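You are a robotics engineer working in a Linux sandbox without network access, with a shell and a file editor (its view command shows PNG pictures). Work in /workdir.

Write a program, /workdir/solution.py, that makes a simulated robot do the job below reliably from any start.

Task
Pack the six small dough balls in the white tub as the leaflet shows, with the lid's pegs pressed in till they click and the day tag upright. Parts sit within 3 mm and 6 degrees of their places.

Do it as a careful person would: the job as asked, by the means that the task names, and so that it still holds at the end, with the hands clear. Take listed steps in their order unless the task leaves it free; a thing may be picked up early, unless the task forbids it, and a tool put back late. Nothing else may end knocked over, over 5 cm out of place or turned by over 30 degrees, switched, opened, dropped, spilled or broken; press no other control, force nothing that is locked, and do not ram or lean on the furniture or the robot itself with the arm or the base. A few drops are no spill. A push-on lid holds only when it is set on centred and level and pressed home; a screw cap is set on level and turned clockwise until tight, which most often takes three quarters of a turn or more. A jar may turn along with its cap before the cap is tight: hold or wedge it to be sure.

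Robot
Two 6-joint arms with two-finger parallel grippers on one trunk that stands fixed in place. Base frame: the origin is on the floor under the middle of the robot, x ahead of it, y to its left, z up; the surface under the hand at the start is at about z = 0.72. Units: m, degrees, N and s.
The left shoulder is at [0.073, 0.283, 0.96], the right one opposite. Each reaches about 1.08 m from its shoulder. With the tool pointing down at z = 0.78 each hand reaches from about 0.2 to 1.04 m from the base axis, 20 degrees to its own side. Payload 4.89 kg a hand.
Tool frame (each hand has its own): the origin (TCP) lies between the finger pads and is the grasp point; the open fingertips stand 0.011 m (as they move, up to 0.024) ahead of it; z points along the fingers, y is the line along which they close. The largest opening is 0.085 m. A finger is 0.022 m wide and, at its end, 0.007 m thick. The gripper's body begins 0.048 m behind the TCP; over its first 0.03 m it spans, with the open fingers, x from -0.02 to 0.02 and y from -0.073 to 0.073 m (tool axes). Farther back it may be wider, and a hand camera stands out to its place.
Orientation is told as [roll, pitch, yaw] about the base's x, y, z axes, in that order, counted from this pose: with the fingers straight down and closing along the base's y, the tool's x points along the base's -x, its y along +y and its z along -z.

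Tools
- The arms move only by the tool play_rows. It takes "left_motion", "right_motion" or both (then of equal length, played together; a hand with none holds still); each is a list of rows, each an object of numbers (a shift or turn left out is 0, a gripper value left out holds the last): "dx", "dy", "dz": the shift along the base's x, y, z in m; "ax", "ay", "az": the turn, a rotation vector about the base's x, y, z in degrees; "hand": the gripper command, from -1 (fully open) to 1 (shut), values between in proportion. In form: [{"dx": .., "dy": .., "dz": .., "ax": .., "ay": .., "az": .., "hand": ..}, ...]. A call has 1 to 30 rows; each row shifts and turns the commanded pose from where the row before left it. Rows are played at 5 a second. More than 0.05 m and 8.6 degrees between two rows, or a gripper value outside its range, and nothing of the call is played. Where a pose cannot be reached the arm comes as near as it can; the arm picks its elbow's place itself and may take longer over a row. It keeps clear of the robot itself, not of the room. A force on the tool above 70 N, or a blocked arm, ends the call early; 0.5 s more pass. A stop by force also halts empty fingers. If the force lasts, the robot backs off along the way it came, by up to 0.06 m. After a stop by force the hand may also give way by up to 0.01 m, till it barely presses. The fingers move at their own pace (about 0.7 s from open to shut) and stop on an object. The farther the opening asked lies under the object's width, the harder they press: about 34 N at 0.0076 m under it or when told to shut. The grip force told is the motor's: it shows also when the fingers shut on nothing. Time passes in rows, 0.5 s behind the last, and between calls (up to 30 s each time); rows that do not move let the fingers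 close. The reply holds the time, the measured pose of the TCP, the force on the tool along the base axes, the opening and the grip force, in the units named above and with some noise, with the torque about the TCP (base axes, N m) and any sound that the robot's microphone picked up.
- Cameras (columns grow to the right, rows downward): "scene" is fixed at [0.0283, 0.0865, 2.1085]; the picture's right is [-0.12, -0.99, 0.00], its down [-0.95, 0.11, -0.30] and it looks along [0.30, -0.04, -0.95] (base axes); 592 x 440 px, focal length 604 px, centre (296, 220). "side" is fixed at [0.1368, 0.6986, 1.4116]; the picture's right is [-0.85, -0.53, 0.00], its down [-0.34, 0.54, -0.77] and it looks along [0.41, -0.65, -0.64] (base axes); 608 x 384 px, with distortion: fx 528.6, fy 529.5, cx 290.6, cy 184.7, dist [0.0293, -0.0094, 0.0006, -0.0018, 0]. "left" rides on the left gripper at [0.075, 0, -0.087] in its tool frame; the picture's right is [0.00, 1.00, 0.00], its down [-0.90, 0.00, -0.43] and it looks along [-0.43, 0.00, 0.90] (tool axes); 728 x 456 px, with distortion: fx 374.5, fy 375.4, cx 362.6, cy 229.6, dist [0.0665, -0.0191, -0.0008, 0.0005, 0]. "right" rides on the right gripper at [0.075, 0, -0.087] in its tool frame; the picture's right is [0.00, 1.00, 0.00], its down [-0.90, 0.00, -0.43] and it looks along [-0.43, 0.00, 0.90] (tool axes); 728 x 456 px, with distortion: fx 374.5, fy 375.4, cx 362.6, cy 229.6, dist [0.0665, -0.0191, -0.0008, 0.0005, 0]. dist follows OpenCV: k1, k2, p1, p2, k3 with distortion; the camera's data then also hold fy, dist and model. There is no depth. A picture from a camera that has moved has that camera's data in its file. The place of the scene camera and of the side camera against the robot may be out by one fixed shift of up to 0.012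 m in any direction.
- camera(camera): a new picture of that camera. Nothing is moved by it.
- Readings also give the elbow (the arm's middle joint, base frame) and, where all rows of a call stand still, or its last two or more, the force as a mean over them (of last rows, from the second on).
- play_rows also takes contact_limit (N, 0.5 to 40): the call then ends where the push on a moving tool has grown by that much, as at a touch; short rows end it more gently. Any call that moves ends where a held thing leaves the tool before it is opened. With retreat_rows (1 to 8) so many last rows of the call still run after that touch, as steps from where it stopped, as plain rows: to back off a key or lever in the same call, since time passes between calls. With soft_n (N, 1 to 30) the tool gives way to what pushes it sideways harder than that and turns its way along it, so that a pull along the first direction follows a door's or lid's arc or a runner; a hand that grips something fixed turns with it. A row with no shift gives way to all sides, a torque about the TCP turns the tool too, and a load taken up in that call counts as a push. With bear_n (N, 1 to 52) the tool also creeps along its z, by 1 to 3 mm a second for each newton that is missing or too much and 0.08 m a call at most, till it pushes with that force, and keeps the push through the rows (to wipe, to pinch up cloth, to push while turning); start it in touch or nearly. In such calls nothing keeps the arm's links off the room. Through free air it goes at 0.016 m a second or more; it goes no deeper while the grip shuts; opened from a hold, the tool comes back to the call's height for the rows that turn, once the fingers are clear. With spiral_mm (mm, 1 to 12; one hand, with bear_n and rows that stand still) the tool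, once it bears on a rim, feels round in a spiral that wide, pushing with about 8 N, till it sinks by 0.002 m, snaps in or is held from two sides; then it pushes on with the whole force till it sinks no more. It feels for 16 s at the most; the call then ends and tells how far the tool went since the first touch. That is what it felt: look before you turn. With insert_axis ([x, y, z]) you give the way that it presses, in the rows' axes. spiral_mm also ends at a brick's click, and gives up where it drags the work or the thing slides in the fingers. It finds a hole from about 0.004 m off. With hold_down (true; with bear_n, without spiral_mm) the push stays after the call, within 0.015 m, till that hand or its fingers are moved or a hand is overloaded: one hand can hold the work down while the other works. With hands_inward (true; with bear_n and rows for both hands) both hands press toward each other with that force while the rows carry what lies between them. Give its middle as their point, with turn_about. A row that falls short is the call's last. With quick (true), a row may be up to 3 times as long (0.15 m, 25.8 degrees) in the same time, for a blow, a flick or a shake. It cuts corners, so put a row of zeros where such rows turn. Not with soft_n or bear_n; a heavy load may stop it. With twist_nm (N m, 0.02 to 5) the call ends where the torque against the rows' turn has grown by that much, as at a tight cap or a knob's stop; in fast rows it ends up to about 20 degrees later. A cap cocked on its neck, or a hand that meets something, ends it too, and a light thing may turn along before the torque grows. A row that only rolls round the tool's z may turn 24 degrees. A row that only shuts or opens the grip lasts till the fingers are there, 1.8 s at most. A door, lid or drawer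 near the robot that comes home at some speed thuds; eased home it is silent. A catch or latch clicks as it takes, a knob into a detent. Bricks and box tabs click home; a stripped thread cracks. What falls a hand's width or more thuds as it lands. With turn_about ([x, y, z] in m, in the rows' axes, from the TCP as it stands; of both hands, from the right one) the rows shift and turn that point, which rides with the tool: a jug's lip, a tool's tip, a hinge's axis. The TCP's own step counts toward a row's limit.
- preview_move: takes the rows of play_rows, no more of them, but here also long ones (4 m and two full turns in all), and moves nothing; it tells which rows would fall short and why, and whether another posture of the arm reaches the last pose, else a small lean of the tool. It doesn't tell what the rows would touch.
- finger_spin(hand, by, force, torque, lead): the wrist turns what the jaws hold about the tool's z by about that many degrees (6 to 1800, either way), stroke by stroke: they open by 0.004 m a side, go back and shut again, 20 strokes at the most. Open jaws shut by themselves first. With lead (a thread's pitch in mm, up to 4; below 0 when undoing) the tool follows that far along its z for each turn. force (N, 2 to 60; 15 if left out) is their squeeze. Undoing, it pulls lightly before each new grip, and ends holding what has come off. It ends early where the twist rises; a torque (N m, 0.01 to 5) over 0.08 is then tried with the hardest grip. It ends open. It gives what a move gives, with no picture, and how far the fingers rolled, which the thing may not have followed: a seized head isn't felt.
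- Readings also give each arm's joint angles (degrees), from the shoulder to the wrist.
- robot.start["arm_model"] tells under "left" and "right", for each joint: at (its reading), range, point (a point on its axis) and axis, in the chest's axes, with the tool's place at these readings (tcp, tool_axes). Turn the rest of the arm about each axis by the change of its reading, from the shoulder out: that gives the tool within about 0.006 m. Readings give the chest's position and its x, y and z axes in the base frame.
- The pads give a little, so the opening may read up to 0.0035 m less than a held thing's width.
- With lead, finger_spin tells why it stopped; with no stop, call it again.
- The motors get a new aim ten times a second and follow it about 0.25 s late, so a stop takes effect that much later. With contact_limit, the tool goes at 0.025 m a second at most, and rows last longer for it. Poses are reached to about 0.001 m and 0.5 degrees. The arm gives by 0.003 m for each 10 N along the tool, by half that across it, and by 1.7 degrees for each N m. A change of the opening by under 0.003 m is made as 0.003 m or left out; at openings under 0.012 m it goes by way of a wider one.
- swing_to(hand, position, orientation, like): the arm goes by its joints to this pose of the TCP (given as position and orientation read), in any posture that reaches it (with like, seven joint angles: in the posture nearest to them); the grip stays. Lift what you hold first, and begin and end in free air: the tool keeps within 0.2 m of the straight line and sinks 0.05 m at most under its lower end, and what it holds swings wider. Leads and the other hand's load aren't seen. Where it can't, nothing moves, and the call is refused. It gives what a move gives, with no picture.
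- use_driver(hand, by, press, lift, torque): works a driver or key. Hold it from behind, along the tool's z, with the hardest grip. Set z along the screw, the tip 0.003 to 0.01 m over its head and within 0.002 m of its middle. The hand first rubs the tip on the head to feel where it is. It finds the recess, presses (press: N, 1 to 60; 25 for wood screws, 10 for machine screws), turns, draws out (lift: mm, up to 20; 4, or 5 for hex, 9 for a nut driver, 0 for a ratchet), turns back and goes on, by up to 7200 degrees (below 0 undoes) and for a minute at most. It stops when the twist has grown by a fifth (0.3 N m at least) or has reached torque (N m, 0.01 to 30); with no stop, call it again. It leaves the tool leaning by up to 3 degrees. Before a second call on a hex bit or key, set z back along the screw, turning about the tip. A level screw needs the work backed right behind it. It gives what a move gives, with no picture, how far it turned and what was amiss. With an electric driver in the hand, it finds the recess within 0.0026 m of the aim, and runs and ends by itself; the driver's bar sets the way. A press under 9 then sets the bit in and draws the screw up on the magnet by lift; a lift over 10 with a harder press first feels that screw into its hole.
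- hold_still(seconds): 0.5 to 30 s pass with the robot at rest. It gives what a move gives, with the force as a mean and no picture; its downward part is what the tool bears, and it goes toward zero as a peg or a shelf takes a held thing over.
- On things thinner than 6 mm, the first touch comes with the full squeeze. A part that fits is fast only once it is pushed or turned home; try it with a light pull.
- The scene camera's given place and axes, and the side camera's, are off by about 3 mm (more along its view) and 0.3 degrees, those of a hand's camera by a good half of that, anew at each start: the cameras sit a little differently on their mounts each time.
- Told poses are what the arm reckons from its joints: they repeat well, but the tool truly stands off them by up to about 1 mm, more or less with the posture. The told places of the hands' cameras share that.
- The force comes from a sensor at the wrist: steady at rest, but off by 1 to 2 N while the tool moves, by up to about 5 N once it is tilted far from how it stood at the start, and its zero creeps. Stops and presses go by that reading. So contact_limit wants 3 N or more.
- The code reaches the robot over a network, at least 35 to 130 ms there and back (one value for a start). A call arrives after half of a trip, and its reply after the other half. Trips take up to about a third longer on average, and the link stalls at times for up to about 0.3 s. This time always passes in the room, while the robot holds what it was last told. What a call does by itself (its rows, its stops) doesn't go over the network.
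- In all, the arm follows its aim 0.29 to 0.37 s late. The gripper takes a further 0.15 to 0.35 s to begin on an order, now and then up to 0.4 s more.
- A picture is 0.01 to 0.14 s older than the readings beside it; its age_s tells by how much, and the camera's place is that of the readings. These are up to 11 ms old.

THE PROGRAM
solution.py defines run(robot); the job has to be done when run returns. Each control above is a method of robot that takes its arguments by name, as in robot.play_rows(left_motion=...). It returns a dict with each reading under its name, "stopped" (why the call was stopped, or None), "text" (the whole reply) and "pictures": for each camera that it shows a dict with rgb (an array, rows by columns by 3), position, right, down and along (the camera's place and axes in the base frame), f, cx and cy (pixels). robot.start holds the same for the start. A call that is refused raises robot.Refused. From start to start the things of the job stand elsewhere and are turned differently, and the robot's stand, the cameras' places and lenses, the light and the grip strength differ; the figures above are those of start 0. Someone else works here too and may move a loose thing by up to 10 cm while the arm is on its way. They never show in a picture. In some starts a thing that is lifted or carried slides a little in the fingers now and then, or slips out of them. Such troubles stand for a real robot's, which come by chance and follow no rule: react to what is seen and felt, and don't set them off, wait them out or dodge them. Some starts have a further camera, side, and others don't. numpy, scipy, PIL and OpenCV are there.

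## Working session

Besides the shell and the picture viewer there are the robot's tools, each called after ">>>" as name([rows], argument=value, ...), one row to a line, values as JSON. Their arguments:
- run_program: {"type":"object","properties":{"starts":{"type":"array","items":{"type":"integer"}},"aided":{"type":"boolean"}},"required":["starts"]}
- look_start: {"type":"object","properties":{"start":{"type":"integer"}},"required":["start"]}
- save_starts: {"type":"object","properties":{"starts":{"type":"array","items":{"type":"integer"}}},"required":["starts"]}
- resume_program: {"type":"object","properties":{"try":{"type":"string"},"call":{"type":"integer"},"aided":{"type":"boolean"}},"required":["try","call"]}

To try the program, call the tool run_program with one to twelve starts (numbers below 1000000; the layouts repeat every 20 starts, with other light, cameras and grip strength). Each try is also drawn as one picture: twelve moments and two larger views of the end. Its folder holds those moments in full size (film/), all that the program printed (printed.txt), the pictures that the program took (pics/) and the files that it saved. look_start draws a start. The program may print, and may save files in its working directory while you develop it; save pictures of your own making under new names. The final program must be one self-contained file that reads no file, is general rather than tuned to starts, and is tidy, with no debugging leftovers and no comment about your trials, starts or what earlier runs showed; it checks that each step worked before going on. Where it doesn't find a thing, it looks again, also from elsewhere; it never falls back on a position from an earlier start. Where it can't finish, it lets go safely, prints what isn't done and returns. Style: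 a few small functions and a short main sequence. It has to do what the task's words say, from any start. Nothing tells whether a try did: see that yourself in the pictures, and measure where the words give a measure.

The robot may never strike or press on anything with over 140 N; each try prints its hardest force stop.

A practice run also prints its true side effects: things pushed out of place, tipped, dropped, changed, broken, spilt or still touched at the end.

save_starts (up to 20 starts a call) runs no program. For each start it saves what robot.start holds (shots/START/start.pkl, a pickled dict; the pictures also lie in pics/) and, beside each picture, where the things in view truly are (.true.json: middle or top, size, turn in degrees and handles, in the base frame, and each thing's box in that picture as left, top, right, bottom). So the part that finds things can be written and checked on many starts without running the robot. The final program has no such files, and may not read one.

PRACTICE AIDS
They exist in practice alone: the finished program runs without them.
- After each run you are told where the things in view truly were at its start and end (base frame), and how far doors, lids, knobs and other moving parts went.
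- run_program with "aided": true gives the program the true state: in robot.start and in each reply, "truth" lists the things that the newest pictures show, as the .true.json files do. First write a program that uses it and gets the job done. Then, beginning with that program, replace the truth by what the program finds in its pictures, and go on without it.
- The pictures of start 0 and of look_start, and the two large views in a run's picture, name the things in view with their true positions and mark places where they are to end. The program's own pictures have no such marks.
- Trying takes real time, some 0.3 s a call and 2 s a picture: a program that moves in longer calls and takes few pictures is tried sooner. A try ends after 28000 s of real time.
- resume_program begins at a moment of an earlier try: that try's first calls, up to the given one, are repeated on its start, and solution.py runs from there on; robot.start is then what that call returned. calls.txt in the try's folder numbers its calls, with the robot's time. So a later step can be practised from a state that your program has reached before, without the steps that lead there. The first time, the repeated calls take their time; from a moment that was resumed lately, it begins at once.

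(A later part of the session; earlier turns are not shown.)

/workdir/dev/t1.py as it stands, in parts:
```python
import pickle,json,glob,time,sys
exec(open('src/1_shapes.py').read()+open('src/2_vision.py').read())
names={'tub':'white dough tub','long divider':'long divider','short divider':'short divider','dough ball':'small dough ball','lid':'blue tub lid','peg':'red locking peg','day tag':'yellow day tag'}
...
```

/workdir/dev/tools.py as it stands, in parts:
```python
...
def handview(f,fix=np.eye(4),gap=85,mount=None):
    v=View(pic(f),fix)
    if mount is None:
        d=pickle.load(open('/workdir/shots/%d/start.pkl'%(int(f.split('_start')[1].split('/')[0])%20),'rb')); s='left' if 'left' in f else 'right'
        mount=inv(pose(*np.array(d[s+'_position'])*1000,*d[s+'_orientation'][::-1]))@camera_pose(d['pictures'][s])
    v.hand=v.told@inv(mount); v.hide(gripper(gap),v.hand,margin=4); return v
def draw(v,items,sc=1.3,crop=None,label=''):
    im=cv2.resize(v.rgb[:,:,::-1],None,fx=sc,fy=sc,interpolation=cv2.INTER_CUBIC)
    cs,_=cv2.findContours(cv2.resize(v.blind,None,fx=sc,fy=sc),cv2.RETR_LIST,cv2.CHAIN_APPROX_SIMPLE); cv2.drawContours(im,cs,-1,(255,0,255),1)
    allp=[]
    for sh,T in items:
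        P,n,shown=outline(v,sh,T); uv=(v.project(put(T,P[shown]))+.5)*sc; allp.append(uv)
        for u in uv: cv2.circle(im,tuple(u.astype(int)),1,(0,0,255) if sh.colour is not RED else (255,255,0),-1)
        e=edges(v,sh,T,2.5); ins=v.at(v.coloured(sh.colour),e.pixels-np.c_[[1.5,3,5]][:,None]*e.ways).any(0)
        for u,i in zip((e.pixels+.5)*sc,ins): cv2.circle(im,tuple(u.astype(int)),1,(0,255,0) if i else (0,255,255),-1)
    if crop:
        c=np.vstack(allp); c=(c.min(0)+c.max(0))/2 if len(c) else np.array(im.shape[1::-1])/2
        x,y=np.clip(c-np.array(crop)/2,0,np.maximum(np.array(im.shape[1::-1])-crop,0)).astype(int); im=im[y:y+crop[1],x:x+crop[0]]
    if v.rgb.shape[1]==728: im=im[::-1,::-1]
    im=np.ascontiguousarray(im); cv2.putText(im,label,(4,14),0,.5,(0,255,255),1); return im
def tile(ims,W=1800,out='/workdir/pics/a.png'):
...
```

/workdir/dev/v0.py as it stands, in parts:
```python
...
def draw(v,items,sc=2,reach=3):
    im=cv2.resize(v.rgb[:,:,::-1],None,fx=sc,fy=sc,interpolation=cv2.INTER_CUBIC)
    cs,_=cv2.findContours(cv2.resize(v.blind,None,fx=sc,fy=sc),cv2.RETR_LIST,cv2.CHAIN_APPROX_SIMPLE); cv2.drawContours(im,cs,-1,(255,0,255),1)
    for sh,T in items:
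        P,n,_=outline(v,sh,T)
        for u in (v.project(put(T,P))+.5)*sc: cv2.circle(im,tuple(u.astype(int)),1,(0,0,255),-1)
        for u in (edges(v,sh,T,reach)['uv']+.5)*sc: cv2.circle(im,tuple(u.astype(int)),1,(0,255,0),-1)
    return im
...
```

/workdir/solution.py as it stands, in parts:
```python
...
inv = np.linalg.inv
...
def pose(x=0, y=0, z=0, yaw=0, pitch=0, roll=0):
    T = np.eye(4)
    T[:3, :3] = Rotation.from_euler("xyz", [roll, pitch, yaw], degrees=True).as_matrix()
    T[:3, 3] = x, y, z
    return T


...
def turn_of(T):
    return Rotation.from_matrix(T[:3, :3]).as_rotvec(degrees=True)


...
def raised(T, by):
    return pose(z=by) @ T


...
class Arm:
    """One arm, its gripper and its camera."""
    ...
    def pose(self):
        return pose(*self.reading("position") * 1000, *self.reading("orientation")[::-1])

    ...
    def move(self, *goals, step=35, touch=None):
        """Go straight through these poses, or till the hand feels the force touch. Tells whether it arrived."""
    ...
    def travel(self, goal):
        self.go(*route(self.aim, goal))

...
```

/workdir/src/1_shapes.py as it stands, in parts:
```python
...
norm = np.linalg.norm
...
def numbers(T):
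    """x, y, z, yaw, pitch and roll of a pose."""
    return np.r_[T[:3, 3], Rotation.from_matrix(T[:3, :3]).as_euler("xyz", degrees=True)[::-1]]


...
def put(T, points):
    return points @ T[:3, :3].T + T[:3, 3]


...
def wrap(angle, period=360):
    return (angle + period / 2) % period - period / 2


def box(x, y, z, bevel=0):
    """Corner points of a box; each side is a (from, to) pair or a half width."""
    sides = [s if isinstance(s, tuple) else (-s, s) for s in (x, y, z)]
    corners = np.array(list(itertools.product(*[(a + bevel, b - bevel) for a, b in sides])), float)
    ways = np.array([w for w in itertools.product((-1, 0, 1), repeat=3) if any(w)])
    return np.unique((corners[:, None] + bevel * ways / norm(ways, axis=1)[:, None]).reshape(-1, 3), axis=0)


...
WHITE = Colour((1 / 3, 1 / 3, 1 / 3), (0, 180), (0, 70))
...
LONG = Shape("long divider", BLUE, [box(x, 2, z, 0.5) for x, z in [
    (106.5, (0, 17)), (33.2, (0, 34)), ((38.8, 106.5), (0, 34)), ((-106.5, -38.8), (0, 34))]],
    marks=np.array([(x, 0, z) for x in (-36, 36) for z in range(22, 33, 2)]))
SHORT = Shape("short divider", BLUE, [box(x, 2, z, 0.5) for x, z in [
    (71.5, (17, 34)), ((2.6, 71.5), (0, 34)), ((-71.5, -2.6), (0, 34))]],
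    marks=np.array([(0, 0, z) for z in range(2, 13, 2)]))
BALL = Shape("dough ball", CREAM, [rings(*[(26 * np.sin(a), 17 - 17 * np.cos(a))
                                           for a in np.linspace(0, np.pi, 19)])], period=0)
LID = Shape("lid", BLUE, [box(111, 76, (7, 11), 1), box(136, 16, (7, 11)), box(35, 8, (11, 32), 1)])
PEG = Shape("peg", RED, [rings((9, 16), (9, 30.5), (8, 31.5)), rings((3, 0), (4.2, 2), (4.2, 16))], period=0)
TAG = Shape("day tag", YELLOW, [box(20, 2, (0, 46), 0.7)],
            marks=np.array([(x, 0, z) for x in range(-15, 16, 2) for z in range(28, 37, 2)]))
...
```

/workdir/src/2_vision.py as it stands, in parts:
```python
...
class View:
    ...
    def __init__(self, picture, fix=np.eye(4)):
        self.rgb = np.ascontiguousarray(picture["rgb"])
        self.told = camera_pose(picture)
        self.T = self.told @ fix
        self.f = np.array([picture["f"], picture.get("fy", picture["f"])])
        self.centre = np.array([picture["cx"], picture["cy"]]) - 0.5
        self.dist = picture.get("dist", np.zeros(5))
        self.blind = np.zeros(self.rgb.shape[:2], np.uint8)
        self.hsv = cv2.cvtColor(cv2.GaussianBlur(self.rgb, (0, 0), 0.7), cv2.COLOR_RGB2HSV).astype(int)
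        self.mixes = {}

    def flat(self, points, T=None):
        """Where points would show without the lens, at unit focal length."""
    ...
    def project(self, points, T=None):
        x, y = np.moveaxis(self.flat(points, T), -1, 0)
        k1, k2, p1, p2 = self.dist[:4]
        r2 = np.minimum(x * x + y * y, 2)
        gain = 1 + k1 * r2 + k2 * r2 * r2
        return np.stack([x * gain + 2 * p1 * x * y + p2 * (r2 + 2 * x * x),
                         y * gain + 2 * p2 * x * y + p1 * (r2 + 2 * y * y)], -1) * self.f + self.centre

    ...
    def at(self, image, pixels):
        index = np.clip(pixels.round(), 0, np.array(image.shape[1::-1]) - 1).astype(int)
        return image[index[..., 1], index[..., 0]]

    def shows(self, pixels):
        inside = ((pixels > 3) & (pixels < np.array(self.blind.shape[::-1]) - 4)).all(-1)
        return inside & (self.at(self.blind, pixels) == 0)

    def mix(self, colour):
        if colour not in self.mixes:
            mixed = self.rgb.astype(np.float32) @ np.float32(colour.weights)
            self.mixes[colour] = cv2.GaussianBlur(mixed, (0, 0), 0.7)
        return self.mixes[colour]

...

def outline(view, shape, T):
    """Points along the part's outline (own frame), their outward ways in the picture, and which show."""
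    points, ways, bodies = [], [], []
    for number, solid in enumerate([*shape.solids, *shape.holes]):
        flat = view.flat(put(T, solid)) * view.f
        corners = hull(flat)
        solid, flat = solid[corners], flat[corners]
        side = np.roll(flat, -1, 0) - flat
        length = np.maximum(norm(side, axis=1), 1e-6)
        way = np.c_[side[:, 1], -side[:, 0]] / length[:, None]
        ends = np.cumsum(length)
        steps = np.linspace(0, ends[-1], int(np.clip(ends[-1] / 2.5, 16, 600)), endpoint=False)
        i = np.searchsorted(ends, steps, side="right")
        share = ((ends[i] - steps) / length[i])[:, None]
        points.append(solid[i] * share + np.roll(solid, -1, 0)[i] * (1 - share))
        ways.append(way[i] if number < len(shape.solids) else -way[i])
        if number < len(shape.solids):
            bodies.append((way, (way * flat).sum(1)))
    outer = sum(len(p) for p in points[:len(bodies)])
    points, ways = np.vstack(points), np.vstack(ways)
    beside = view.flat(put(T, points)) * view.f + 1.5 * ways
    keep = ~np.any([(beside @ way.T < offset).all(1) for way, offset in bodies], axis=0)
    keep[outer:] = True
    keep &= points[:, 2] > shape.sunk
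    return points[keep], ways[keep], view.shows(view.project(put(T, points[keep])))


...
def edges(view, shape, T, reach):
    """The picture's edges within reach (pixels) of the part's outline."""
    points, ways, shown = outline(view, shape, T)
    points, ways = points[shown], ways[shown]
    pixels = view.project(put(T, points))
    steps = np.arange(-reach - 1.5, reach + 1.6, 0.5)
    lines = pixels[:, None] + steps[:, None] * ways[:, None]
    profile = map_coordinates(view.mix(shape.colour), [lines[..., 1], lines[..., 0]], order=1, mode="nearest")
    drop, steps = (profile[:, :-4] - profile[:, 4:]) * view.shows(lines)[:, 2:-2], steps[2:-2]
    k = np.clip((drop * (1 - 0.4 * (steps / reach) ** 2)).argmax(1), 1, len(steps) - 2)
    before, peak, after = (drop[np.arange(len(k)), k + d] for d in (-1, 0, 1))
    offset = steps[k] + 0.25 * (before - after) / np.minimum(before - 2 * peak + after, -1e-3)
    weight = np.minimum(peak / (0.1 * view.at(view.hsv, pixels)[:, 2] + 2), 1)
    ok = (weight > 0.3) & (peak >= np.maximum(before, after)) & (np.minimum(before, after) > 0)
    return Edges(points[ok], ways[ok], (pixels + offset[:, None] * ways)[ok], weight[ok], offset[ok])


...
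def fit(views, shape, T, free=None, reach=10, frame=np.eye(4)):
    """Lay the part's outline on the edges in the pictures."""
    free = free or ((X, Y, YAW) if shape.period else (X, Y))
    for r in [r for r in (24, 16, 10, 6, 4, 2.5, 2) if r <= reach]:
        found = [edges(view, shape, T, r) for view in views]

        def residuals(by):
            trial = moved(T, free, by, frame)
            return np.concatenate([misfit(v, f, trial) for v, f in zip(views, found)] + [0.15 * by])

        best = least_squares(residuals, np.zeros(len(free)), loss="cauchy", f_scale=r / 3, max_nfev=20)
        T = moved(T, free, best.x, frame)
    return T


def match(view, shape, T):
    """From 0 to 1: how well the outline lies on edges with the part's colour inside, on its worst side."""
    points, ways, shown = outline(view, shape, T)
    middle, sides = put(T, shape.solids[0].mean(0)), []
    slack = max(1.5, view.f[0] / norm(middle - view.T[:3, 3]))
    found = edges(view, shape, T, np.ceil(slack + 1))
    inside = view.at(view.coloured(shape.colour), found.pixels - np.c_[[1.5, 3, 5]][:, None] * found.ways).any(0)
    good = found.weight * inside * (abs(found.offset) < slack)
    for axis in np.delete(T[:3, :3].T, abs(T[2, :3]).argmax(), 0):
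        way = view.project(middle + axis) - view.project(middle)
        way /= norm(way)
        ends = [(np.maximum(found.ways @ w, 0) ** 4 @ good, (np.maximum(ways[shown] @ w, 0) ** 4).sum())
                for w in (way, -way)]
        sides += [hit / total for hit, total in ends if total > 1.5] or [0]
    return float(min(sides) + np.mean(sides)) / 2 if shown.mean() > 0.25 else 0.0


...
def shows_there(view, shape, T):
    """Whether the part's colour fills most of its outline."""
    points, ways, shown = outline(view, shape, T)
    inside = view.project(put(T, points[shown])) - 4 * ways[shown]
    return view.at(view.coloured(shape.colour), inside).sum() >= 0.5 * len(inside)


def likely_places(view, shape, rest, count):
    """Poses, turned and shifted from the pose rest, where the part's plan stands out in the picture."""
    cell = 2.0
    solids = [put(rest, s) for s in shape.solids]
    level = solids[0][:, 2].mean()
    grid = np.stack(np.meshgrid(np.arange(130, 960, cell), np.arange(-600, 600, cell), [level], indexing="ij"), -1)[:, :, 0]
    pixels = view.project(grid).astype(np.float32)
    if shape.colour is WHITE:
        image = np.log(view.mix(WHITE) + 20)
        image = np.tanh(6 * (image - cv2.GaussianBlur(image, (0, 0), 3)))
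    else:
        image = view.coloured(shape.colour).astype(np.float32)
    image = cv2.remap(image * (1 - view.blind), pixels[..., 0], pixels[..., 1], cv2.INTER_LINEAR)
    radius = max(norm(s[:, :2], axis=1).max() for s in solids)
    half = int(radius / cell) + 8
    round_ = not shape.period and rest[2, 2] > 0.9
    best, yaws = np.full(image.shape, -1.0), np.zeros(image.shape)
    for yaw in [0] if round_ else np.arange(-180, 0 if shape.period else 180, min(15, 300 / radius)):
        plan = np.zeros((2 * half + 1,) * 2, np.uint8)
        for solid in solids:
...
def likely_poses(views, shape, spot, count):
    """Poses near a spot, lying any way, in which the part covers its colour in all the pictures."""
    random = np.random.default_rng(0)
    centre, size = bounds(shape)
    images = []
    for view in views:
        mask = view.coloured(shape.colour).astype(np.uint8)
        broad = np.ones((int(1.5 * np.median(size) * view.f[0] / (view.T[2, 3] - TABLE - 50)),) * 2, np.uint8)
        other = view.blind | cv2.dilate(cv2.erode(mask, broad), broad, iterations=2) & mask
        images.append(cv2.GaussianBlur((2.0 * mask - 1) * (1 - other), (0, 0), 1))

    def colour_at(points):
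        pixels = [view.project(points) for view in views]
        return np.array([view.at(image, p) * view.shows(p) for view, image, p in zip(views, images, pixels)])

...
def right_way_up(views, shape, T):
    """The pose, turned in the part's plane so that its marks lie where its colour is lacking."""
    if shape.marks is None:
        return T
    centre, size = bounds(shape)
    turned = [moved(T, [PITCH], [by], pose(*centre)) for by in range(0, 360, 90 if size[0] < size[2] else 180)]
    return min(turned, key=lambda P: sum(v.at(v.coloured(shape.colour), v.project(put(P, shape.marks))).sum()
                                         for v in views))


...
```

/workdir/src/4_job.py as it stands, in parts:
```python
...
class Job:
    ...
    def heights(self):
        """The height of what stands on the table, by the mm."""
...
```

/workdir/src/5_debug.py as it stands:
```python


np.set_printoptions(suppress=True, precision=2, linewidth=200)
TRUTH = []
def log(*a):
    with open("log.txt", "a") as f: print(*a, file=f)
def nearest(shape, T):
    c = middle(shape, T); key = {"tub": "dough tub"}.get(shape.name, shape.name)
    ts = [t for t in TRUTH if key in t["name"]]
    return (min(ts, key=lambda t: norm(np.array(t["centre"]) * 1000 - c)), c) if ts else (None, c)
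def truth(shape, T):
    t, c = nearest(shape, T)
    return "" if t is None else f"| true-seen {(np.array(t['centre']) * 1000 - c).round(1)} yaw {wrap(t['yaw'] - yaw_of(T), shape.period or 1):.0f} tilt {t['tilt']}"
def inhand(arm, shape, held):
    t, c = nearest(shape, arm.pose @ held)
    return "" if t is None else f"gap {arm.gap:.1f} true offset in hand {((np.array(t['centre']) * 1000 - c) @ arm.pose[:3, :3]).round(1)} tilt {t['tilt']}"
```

```bash
cd /workdir && cat src/[1-3]*.py src/5_debug.py > solution.py && cat >> solution.py <<'E'
def run(robot):
    arm = Arm(robot, "right")
    def res(): return np.r_[(arm.pose - arm.aim)[:3, 3], turn_of(arm.pose @ inv(arm.aim))].round(2)
    for x, y, yaw in ((470, 0, 94), (300, -130, 94), (680, -70, 4)):
        arm.travel(pose(x, y, 900, yaw)); log("AT", x, y, yaw, res())
        for i in range(2):
            arm.reply = robot.hold_still(seconds=1); log(" hold", res())
        for i in range(8):
            arm.move(raised(arm.aim, -4)); log(" down", res())
        for axis in (0, 1):
            out = []
            for s in [0.3] * 6 + [-0.3] * 12 + [0.3] * 6:
                d = np.zeros(3); d[axis] = s
                arm.move(pose(*d) @ arm.aim); out.append(res()[axis])
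            log(" axis", axis, np.array(out))
        arm.move(raised(arm.aim, 30)); log(" up", res())
        arm.move(raised(arm.aim, -30), step=3, touch=6); log(" touch down", res())
        arm.reply = robot.hold_still(seconds=1); log(" hold", res())
        goal = arm.aim
        for i in range(4):
            arm.move(pose(*(goal - arm.pose)[:3, 3]) @ arm.aim); log(" servo", (arm.pose - goal)[:3, 3].round(2))
E
```

```text
(no output)
```

>>> run_program(starts=[2], aided=true)

```text
start 2: the program ran to its end; ended at 231 s after 198 calls; force stops 0; side effects: none; picture: runs/010_start2/film.png
truly, at the start (base frame, m): white dough tub middle [0.465, -0.004, 0.746], turned -86.0 degrees; long divider middle [0.332, 0.014, 0.743], turned -86.0 degrees; short divider middle [0.296, 0.012, 0.743], turned -86.0 degrees; short divider middle [0.261, 0.01, 0.743], turned -86.0 degrees; small dough ball middle [0.275, 0.29, 0.741], turned 122.0 degrees; small dough ball middle [0.317, 0.222, 0.741], turned 172.0 degrees; small dough ball middle [0.343, 0.332, 0.741], turned -138.0 degrees; small dough ball middle [0.385, 0.264, 0.741], turned -88.0 degrees; small dough ball middle [0.411, 0.374, 0.741], turned -38.0 degrees; small dough ball middle [0.453, 0.306, 0.741], turned 12.0 degrees; blue tub lid middle [0.434, -0.247, 0.736], turned -3.0 degrees; yellow day tag middle [0.239, -0.233, 0.748], turned -87.0 degrees; red locking peg middle [0.234, -0.136, 0.741], turned 93.0 degrees; red locking peg middle [0.236, -0.179, 0.741], turned 93.0 degrees; leaflet middle [0.733, 0.096, 0.841], turned -97.0 degrees; oiled steel tray middle [0.364, 0.298, 0.724], turned -58.0 degrees
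truly, at the end (base frame, m): white dough tub middle [0.465, -0.004, 0.746], turned -86.0 degrees; long divider middle [0.332, 0.014, 0.743], turned -86.0 degrees; short divider middle [0.296, 0.012, 0.743], turned -86.0 degrees; short divider middle [0.261, 0.01, 0.743], turned -86.0 degrees; small dough ball middle [0.275, 0.29, 0.741], turned 122.0 degrees; small dough ball middle [0.317, 0.222, 0.741], turned 172.0 degrees; small dough ball middle [0.343, 0.332, 0.741], turned -138.0 degrees; small dough ball middle [0.385, 0.264, 0.741], turned -88.0 degrees; small dough ball middle [0.411, 0.374, 0.741], turned -38.0 degrees; small dough ball middle [0.453, 0.306, 0.741], turned 12.0 degrees; blue tub lid middle [0.434, -0.247, 0.736], turned -3.0 degrees; yellow day tag middle [0.239, -0.233, 0.748], turned -87.0 degrees; red locking peg middle [0.234, -0.136, 0.741], turned 93.0 degrees; red locking peg middle [0.236, -0.179, 0.741], turned 93.0 degrees; leaflet middle [0.733, 0.096, 0.841], turned -97.0 degrees; oiled steel tray middle [0.364, 0.298, 0.724], turned -58.0 degrees
```

```bash
cd /workdir && cat runs/010_start2/log.txt
```

```text
AT 470 0 94 [-0.3   0.3   0.1  -0.11  0.09 -0.1 ]
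 hold [-0.2   0.2   0.3  -0.01  0.1  -0.2 ]
 hold [-0.2   0.2   0.3  -0.01  0.1  -0.2 ]
 down [ 0.    0.3   0.2  -0.01  0.1  -0.2 ]
 down [-0.1   0.3   0.1  -0.01  0.1  -0.2 ]
 down [-0.1   0.5   0.   -0.01  0.1  -0.2 ]
 down [-0.3   0.3   0.   -0.01  0.1  -0.2 ]
 down [-0.6   0.3   0.3  -0.01  0.1  -0.2 ]
 down [-0.2   0.3   0.3  -0.01  0.1  -0.2 ]
 down [-0.4   0.4   0.2  -0.01  0.1  -0.2 ]
 down [-0.5   0.5   0.3  -0.01  0.1  -0.2 ]
 axis 0 [-0.7 -0.1 -0.4 -0.7 -0.5 -0.   0.3 -0.3 -0.6 -0.4  0.  -0.6 -0.3  0.  -0.2 -0.7 -0.4 -0.1 -0.4 -0.7 -1.  -0.3 -0.3 -0.5]
 axis 1 [ 0.1 -0.2  0.4  0.  -0.3  0.1  0.4 -0.1  0.2  0.6  0.   0.3  0.2  0.6 -0.1  0.3  0.6  0.9  0.6  0.3  0.  -0.3  0.1 -0.2]
 up [-0.6   0.6   0.2  -0.01  0.1  -0.2 ]
 touch down [-0.6   0.3   1.1  -0.01  0.1  -0.2 ]
 hold [-0.6   0.3   1.1  -0.01  0.1  -0.2 ]
 servo [ 0.  -0.1 -0.8]
 servo [ 0.4 -0.2  0.2]
 servo [ 0.4 -0.2  0.1]
 servo [-0.8  0.2  0. ]
AT 300 -130 94 [-0.3  -0.1   0.5  -0.01  0.1  -0.2 ]
 hold [-0.2   0.1   0.4  -0.01  0.1  -0.2 ]
 hold [-0.2   0.1   0.4  -0.01  0.1  -0.2 ]
 down [-0.3   0.1   1.1  -0.01  0.1  -0.2 ]
 down [-0.5   0.1   1.   -0.01  0.1  -0.2 ]
 down [-0.2  -0.1   1.2  -0.01  0.1  -0.2 ]
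 down [-0.2  -0.1   0.9  -0.01  0.1  -0.2 ]
 down [-0.2  -0.1   0.8  -0.01  0.1  -0.2 ]
 down [-0.6   0.3   0.9  -0.01  0.1  -0.2 ]
 down [-0.4   0.2   1.   -0.01  0.1  -0.2 ]
 down [-0.4   0.3   0.7  -0.01  0.1  -0.2 ]
 axis 0 [-0.7 -1.  -1.3 -0.4 -0.7 -1.  -0.7 -0.4 -0.1  0.2 -0.6 -0.3  0.  -0.8 -0.5 -0.8 -0.5 -0.8 -1.1 -0.5 -0.8 -1.1 -1.2 -0.4]
 axis 1 [-0.3 -0.6  0.4  0.1 -0.2 -0.5 -0.2  0.1  0.4  0.7  1.  -0.1  0.2  0.5  0.   0.3  0.1  0.4  0.1 -0.2  0.1 -0.2  0.3  0. ]
 up [-0.8  -0.1   0.8  -0.01  0.1  -0.2 ]
 touch down [-0.5  -0.1   1.6  -0.01  0.1  -0.2 ]
 hold [-0.5  -0.1   1.7  -0.01  0.1  -0.2 ]
 servo [-0.6  0.  -0.7]
 servo [0.6 0.2 0.3]
 servo [0.6 0.2 0.4]
 servo [-0.7  0.  -0.7]
AT 680 -70 4 [-0.6  -0.4   1.3  -0.2  -0.01 -0.  ]
 hold [-0.7  -0.4   1.4  -0.19 -0.11  0.1 ]
 hold [-0.7  -0.4   1.4  -0.19 -0.11  0.1 ]
 down [-0.8  -0.4   1.3  -0.19 -0.11  0.1 ]
 down [-0.5  -0.8   1.3  -0.19 -0.11  0.1 ]
 down [-0.7  -0.5   1.4  -0.19 -0.11  0.1 ]
 down [-0.8  -0.7   1.2  -0.2  -0.01  0.1 ]
 down [-0.6  -0.5   1.1  -0.19 -0.11  0.1 ]
 down [-0.6  -0.7   1.2  -0.19 -0.11  0.1 ]
 down [-0.8  -0.5   1.1  -0.19 -0.11  0.1 ]
 down [-0.6  -0.5   1.   -0.2  -0.01  0.1 ]
 axis 0 [-0.9 -0.4  0.1 -0.2 -0.5 -0.8 -0.5 -0.2  0.1  0.4 -0.3 -0.6 -0.3 -0.  -0.7 -0.3 -0.  -0.3 -0.6 -0.3 -0.6 -0.9 -0.3 -0.6]
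 axis 1 [-0.3 -0.6 -0.9  0.1 -0.3 -0.6 -0.3  0.   0.3  0.   0.3  0.   0.3 -0.2  0.1  0.4  0.2 -0.6 -0.9 -0.3 -0.  -0.3 -0.6 -0.2]
 up [-0.2  -0.3   0.8  -0.19 -0.11  0.1 ]
 touch down [ 0.    0.1   1.6  -0.2  -0.01  0.1 ]
 hold [ 0.    0.1   1.7  -0.19 -0.11  0.1 ]
 servo [-0.2  0.  -0.4]
 servo [-0.2  0.  -0.3]
 servo [ 0.  -0.2  0.9]
 servo [-0.1  0.1 -0.3]
```

```bash
cd /workdir && cp -r src dev/src_v1 && python - <<'E'
s=open('src/2_vision.py').read()
s=s.replace('''        self.mixes = {}

''','''        self.images = {}
        self.heights = None

''')
a=s.index('    def mix(self, colour):'); b=s.index('def outline(')
s=s[:a]+'''    def sees(self, points):
        """Which points are in the picture and not behind anything that is known to stand on the table."""
        seen = self.shows(self.project(points))
        if self.heights is not None:
            rays = self.T[:3, 3] - points
            rays = points[:, None] + np.arange(3, 56, 1.5)[:, None] * (rays / rays[:, 2:])[:, None]
            seen &= (above(self.heights, rays) > 0).all(1)
        return seen

    def mix(self, colour):
        """A picture in which the colour is bright and edges keep their true places."""
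        return self.rgb.astype(np.float32) @ np.float32(colour.weights)

    def mask(self, colour):
        """Which pixels have the colour, in light or shade."""
        hue, saturation, value = np.moveaxis(self.hsv, -1, 0)
        return ((abs(wrap(hue - colour.hue[0], 180)) <= colour.hue[1]) & (value > 35)
                & (saturation >= colour.saturation[0]) & (saturation <= colour.saturation[1]))

    def image(self, colour, fine=False):
        """The mix (fine) or the mask (from 0 to 1), smoothed."""
        if (colour, fine) not in self.images:
            image = self.mix(colour) if fine else self.mask(colour).astype(np.float32)
            self.images[colour, fine] = cv2.GaussianBlur(image, (0, 0), 0.7)
        return self.images[colour, fine]

    def coloured(self, colour, pixels):
        return self.at(self.image(colour), pixels) > 0.5


'''+s[b:]
s=s.replace("view.shows(view.project(put(T, points[keep])))","view.sees(put(T, points[keep]))")
s=s.replace('''    profile = map_coordinates(view.mix(shape.colour), [''','''    fine = reach < 3 or shape.colour is WHITE
    profile = map_coordinates(view.image(shape.colour, fine), [''')
s=s.replace('''    weight = np.minimum(peak / (0.1 * view.at(view.hsv, pixels)[:, 2] + 2), 1)''','''    weight = np.minimum(peak / (0.1 * view.at(view.hsv, pixels)[:, 2] + 2 if fine else 0.6), 1)''')
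s=s.replace("inside = view.at(view.coloured(shape.colour), found.pixels - np.c_[[1.5, 3, 5]][:, None] * found.ways).any(0)","inside = view.coloured(shape.colour, found.pixels - np.c_[[1.5, 3, 5]][:, None] * found.ways).any(0)")
s=s.replace("slack = max(1.5, view.f[0] / norm(middle - view.T[:3, 3]))","slack = 1.5 + 0.7 * view.f[0] / norm(middle - view.T[:3, 3])")
s=s.replace("view.at(view.coloured(shape.colour), inside).sum()","view.coloured(shape.colour, inside).sum()")
s=s.replace("image = np.log(view.mix(WHITE) + 20)","image = np.log(view.image(WHITE, fine=True) + 20)")
s=s.replace("image = view.coloured(shape.colour).astype(np.float32)","image = view.image(shape.colour)")
s=s.replace("mask = view.coloured(shape.colour).astype(np.uint8)","mask = view.mask(shape.colour).astype(np.uint8)")
s=s.replace('''sum(v.at(v.coloured(shape.colour), v.project(put(P, shape.marks))).sum()
                                         for v in views))''','''sum(v.coloured(shape.colour, v.project(put(P, shape.marks))).sum()
                                         for v in views))''')
s=s.replace("for r in [r for r in (24, 16, 10, 6, 4, 2.5, 2) if r <= reach]:","for r in [r for r in (24, 16, 12, 9, 6, 4, 2.5, 2) if r <= reach]:")
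open('src/2_vision.py','w').write(s)
s=open('src/1_shapes.py').read()
s=s.replace('''def box(x, y, z''','''def above(heights, points):
    """How far points are above a map of heights, which has a cell a mm, for x from 0 and y from -900."""
    x, y = np.moveaxis(np.clip(points[..., :2].round() + (0, 900), 0, np.array(heights.shape) - 1).astype(int), -1, 0)
    return points[..., 2] - heights[x, y]


def box(x, y, z''')
open('src/1_shapes.py','w').write(s)
s=open('dev/tools.py').read()
s=s.replace("ins=v.at(v.coloured(sh.colour),e.pixels-np.c_[[1.5,3,5]][:,None]*e.ways).any(0)","ins=v.coloured(sh.colour,e.pixels-np.c_[[1.5,3,5]][:,None]*e.ways).any(0)").replace("edges(v,sh,T,2.5)","edges(v,sh,T,reach)").replace("label=''):","label='',reach=4):")
open('dev/tools.py','w').write(s)
E
cd dev && cat > t8.py <<'E'
from tools import *
P='/workdir/runs/009_start9/pics/'
fix=pose(0.3,-0.51,2.3,0,0.18,0.08)
vs=[handview(P+f'{n}_right.png',fix) for n in ('054','057','059')]
for sh,z in ((LONG,6),(SHORT,6),(LID,0),(BALL,4),(PEG._replace(sunk=15),5),(TAG._replace(sunk=17),5)):
  seeds=[T for v in vs[-2:] for T in likely_places(v,sh,pose(z=720+z),4)]
  print(sh.name)
  for T in seeds:
    F=fit(vs,sh,T,reach=16); print('  ',numbers(F)[[0,1,3]].round(1),[round(match(v,sh,F),2) for v in vs],[round(match(v,sh,F),2) for v in vs][0])
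vs=[handview(P+f'{n}_right.png',fix) for n in ('107','109')]
for dx,dy in [(1,0),(0,1),(1,1),(-4,1),(5,5)]:
  T=pose(454.6+dx,-129.7+dy,724,-85.6); F=fit(vs,LONG,T,(X,Y,Z),16); print(numbers(F),[round(match(v,LONG,F),2) for v in vs])
E
python t8.py
```

```text
long divider
   [ 316.4 -133.8  -86.1] [0.74, 0.48, 0.43] 0.74
   [ 315.5 -121.1  -86.1] [0.18, 0.14, 0.19] 0.18
   [ 317.5 -149.1  -86. ] [0.19, 0.18, 0.11] 0.19
   [313.  -85.  -86.1] [0.16, 0.1, 0.12] 0.16
   [ 316.4 -133.7  -86.1] [0.68, 0.46, 0.46] 0.68
   [ 316.4 -133.9  -86.1] [0.65, 0.49, 0.46] 0.65
   [ 319.2 -173.8  -86.1] [0.16, 0.1, 0.12] 0.16
   [ 314.8 -110.2  -86.1] [0.16, 0.11, 0.12] 0.16
short divider
   [ 318.7 -167.6  -86.1] [0.27, 0.3, 0.31] 0.27
   [314.  -99.8 -86.1] [0.27, 0.35, 0.22] 0.27
   [313.  -84.6 -86.1] [0.18, 0.12, 0.11] 0.18
   [ 280.6 -136.1  -86.1] [0.61, 0.65, 0.82] 0.61
   [314.  -99.8 -86.1] [0.26, 0.35, 0.23] 0.26
   [ 318.7 -167.5  -86.1] [0.28, 0.3, 0.3] 0.28
   [ 244.3 -138.7  -86.1] [0.36, 0.65, 0.57] 0.36
   [ 315.9 -126.5  -86.1] [0.21, 0.18, 0.19] 0.21
lid
   [ 447.2 -385.3   -1.6] [0.6, 0.72, 0.68] 0.6
   [ 447.2 -385.3   -1.6] [0.64, 0.69, 0.62] 0.64
   [ 447.1 -385.3   -1.6] [0.7, 0.71, 0.72] 0.7
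   [ 430.4 -384.9   -1.6] [0.17, 0.16, 0.13] 0.17
   [ 447.2 -385.3   -1.6] [0.6, 0.72, 0.68] 0.6
   [ 437.6 -359.5  -18.8] [0.02, 0.08, 0.03] 0.02
   [ 434.9 -360.2  -19.3] [0.03, 0.06, 0.03] 0.03
   [ 466.1 -363.9  -19.5] [0.02, 0.07, 0.04] 0.02
dough ball
   [ 424.8 -523.7    0. ] [0.13, 0.16, 0.0] 0.13
   [478.3 133.8   0. ] [0.7, 0.66, 0.25] 0.7
   [ 238.6 -289.2    0. ] [0.07, 0.37, 0.14] 0.07
   [ 282.7 -194.5    0. ] [0.12, 0.11, 0.05] 0.12
   [304.9 173.2   0. ] [0.47, 0.0, 0.4] 0.47
   [401.2 115.    0. ] [0.39, 0.87, 0.34] 0.39
   [324.4  96.3   0. ] [0.36, 0.94, 0.34] 0.36
   [459.  210.9   0. ] [0.35, 0.0, 0.31] 0.35
peg
   [ 247.3 -282.7    0. ] [0.86, 0.85, 0.77] 0.86
   [ 242.9 -325.5    0. ] [0.7, 0.71, 0.48] 0.7
   [ 247.4 -282.5    0. ] [0.85, 0.85, 0.75] 0.85
   [ 242.9 -325.5    0. ] [0.83, 0.63, 0.93] 0.83
   [714.6  23.4   0. ] [0.0, 0.0, 0.0] 0.0
day tag
   [ 237.  -375.7  -93.4] [0.26, 0.17, 0.0] 0.26
   [ 237.  -375.7  -93.5] [0.27, 0.16, 0.0] 0.27
   [ 237.6 -360.2  -89.7] [0.09, 0.0, 0.0] 0.09
   [ 604.   -29.6 -150.2] [0.0, 0.0, 0.09] 0.0
   [ 644.7  -19.1 -148.5] [0.0, 0.0, 0.02] 0.0
[ 454.73 -130.34  723.13  -85.6     0.      0.  ] [0.41, 0.61]
[ 454.67 -130.09  723.23  -85.6     0.      0.  ] [0.42, 0.65]
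[ 454.69 -130.22  723.28  -85.6     0.      0.  ] [0.39, 0.54]
[ 454.57 -129.82  723.55  -85.6     0.      0.  ] [0.41, 0.62]
[ 454.59 -129.85  723.47  -85.6     0.      0.  ] [0.46, 0.61]
```

```bash
cd /workdir/dev && cat > t8.py <<'E'
from tools import *
P='/workdir/runs/009_start9/pics/'
fix=pose(0.3,-0.51,2.3,0,0.18,0.08)
ims=[]
def mk(v,sh,T,sc,crop):
    ims.append(draw(v,[(sh,T)],sc,crop))
    rgb=v.rgb; v.rgb=np.repeat((v.image(sh.colour)*255).astype(np.uint8)[...,None],3,2); ims.append(draw(v,[(sh,T)],sc,crop)); v.rgb=rgb
vs=[handview(P+f'{n}_right.png',fix) for n in ('054','057','059','107')]
mk(vs[1],LONG,pose(316.4,-133.8,726,-86.1),3,(900,200))
mk(vs[3],LONG,pose(454.6,-129.8,724,-85.6),3,(900,200))
mk(vs[0],BALL,pose(401.5,115,724),3,(300,300))
mk(vs[2],BALL,pose(401.5,115,724),3,(300,300))
mk(vs[0],TAG._replace(sunk=17),pose(238,-379,725,-96),3,(300,300))
mk(vs[2],LID,pose(447.2,-385.3,720,-1.6),1.5,(450,450))
mk(vs[1],LID,pose(447.2,-385.3,720,-1.6),1.5,(450,450))
tile(ims)
v=vs[0]
for p in [(401.5,115,745),(479,134,745),(238,-379,765),(243,-325,755),(300,-30,720),(262,-136,726),(447,-330,731)]: print(p,v.at(v.hsv,v.project(np.array(p,float))))
E
python t8.py
```

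```text
(401.5, 115, 745) [ 30  32 255]
(479, 134, 745) [ 28  43 255]
(238, -379, 765) [ 26 168 223]
(243, -325, 755) [  1 186 232]
(300, -30, 720) [110  50 188]
(262, -136, 726) [13 66 93]
(447, -330, 731) [113  36  63]
```

View /workdir/pics/a.png

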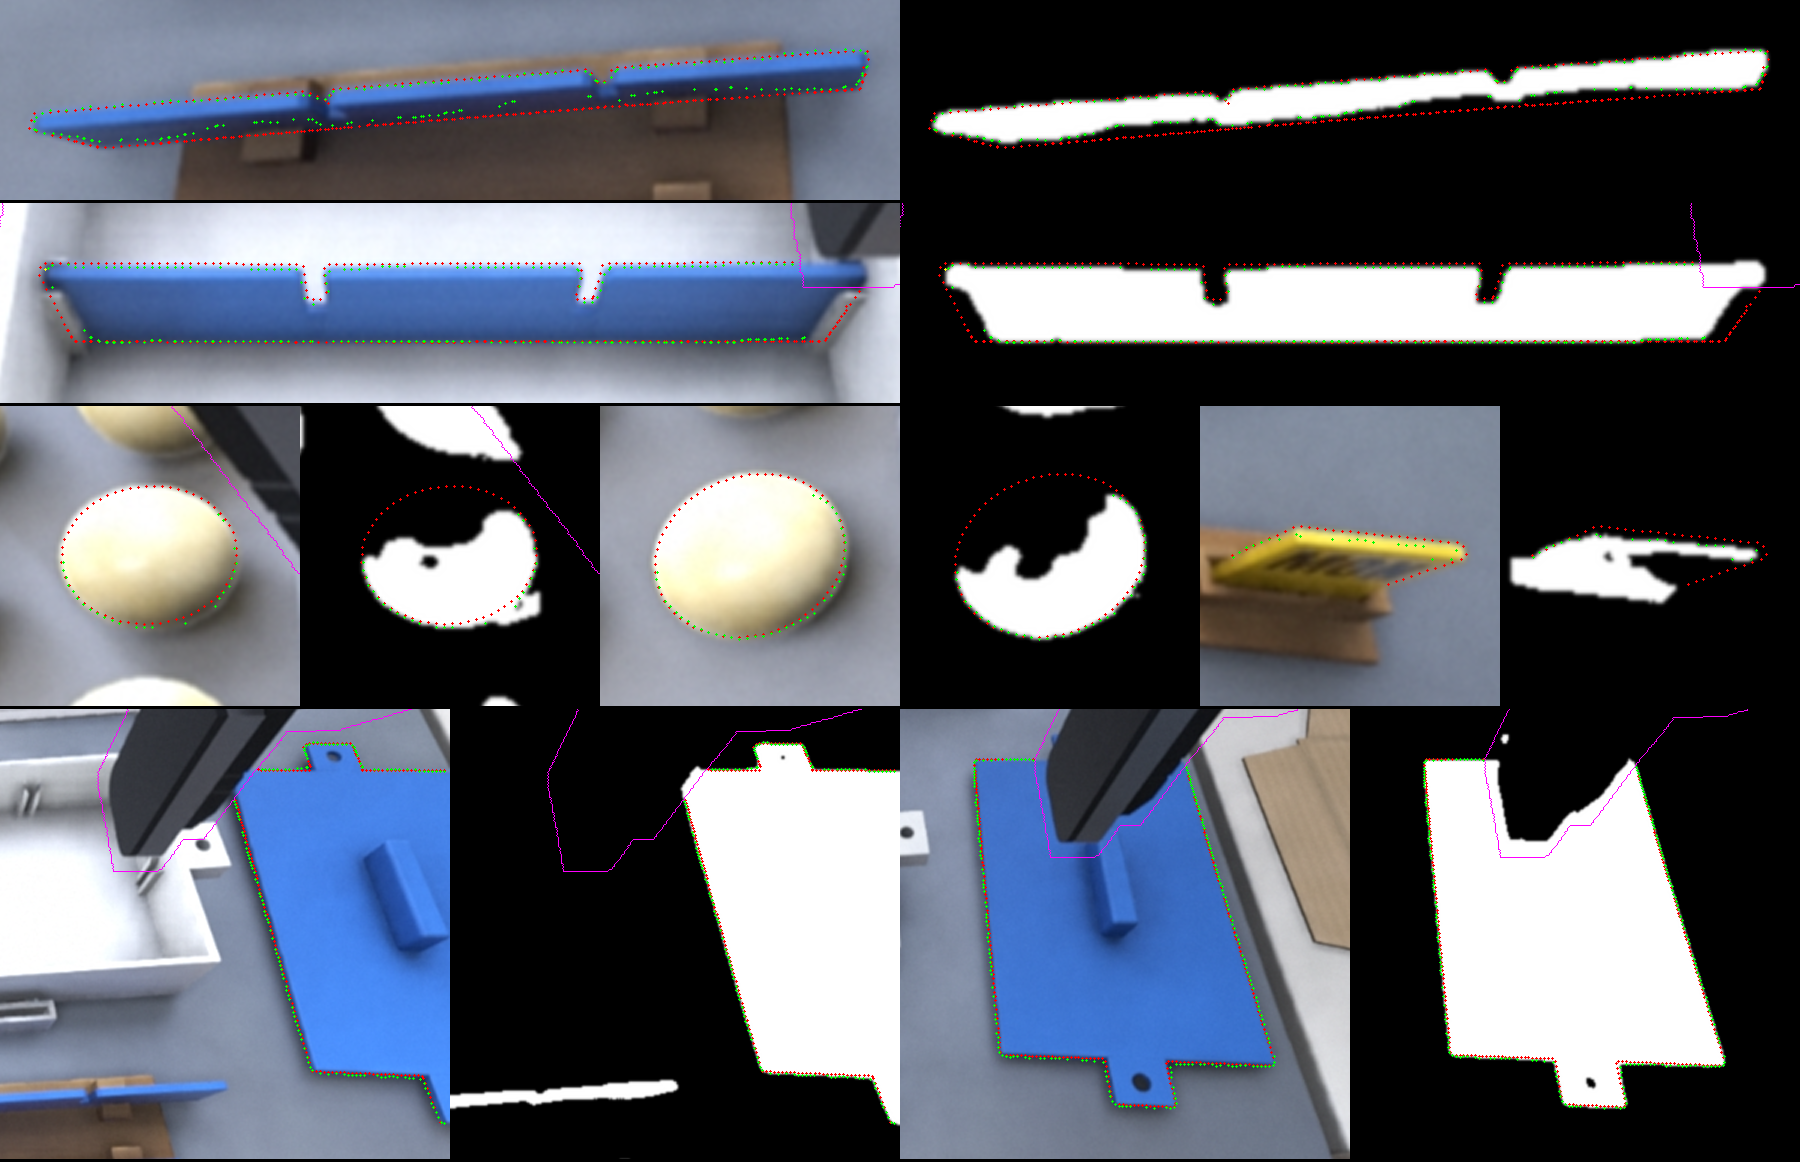

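```bash
cd /workdir/dev && cat > t9.py <<'E'
from tools import *
for s in range(20):
    out=[]
    for cam in ('scene','left','right'):
        im=cv2.imread(f'/workdir/shots/{s}/pics/000_{cam}.png')[:,:,::-1].astype(float)
        hsv=cv2.cvtColor(im.astype(np.uint8),cv2.COLOR_RGB2HSV)
        ok=(hsv[...,1]<45)&(hsv[...,2]<248); v=hsv[...,2]; ok&=v>=np.percentile(v[ok],88)
        m=np.median(im[ok],0); out.append(f'{cam} {m.astype(int)} {(m/m.mean()).round(2)} clip {(v>250).mean():.2f}')
    print(s,' | '.join(out))
E
python t9.py
```

```text
0 scene [198 190 191] [1.03 0.98 0.99] clip 0.06 | left [176 169 170] [1.03 0.98 0.99] clip 0.00 | right [188 181 176] [1.03 1.   0.97] clip 0.00
1 scene [198 192 186] [1.03 1.   0.97] clip 0.00 | left [209 208 214] [0.99 0.99 1.02] clip 0.03 | right [198 194 192] [1.02 1.   0.99] clip 0.00
2 scene [232 224 229] [1.02 0.98 1.  ] clip 0.07 | left [222 227 233] [0.98 1.   1.02] clip 0.05 | right [219 204 196] [1.06 0.99 0.95] clip 0.01
3 scene [180 175 170] [1.03 1.   0.97] clip 0.00 | left [185 183 180] [1.01 1.   0.99] clip 0.00 | right [224 220 214] [1.02 1.   0.98] clip 0.01
4 scene [195 200 193] [0.99 1.02 0.98] clip 0.02 | left [191 185 182] [1.03 0.99 0.98] clip 0.00 | right [187 182 177] [1.03 1.   0.97] clip 0.00
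5 scene [190 195 198] [0.98 1.   1.02] clip 0.05 | left [201 195 187] [1.03 1.   0.96] clip 0.02 | right [192 189 185] [1.02 1.   0.98] clip 0.00
6 scene [214 214 217] [1.   1.   1.01] clip 0.02 | left [194 203 226] [0.93 0.98 1.09] clip 0.02 | right [218 222 221] [0.99 1.01 1.  ] clip 0.00
7 scene [201 199 197] [1.01 1.   0.99] clip 0.00 | left [200 203 211] [0.98 0.99 1.03] clip 0.01 | right [215 219 216] [0.99 1.01 1.  ] clip 0.00
8 scene [167 166 166] [1. 1. 1.] clip 0.00 | left [209 202 202] [1.02 0.99 0.99] clip 0.04 | right [214 213 204] [1.02 1.01 0.97] clip 0.01
9 scene [210 212 222] [0.98 0.99 1.03] clip 0.06 | left [232 238 242] [0.98 1.   1.02] clip 0.00 | right [216 218 225] [0.98 0.99 1.02] clip 0.07
10 scene [212 205 197] [1.04 1.   0.96] clip 0.08 | left [192 186 178] [1.04 1.   0.96] clip 0.00 | right [206 193 179] [1.07 1.   0.93] clip 0.03
11 scene [201 201 201] [1. 1. 1.] clip 0.04 | left [171 174 170] [1.   1.01 0.99] clip 0.00 | right [222 219 215] [1.02 1.   0.98] clip 0.02
12 scene [164 166 171] [0.98 0.99 1.02] clip 0.00 | left [163 172 177] [0.96 1.01 1.04] clip 0.00 | right [178 178 177] [1. 1. 1.] clip 0.00
13 scene [170 163 162] [1.03 0.99 0.98] clip 0.00 | left [189 178 173] [1.05 0.99 0.96] clip 0.00 | right [191 186 184] [1.02 0.99 0.98] clip 0.00
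14 scene [199 197 210] [0.99 0.98 1.04] clip 0.00 | left [209 205 210] [1.   0.99 1.01] clip 0.00 | right [241 222 215] [1.07 0.98 0.95] clip 0.05
15 scene [179 174 169] [1.03 1.   0.97] clip 0.00 | left [184 190 194] [0.97 1.   1.02] clip 0.00 | right [215 214 215] [1. 1. 1.] clip 0.00
16 scene [170 165 165] [1.02 0.99 0.99] clip 0.00 | left [193 190 195] [1.   0.99 1.01] clip 0.00 | right [184 185 188] [0.99 1.   1.01] clip 0.00
17 scene [189 179 167] [1.06 1.   0.94] clip 0.00 | left [200 190 177] [1.06 1.01 0.94] clip 0.00 | right [182 177 176] [1.02 0.99 0.99] clip 0.00
18 scene [185 183 183] [1.01 1.   1.  ] clip 0.03 | left [193 200 206] [0.97 1.   1.03] clip 0.02 | right [212 219 216] [0.98 1.02 1.  ] clip 0.00
19 scene [219 219 223] [0.99 0.99 1.01] clip 0.02 | left [210 216 228] [0.96 0.99 1.05] clip 0.02 | right [230 227 232] [1.   0.99 1.01] clip 0.01
```

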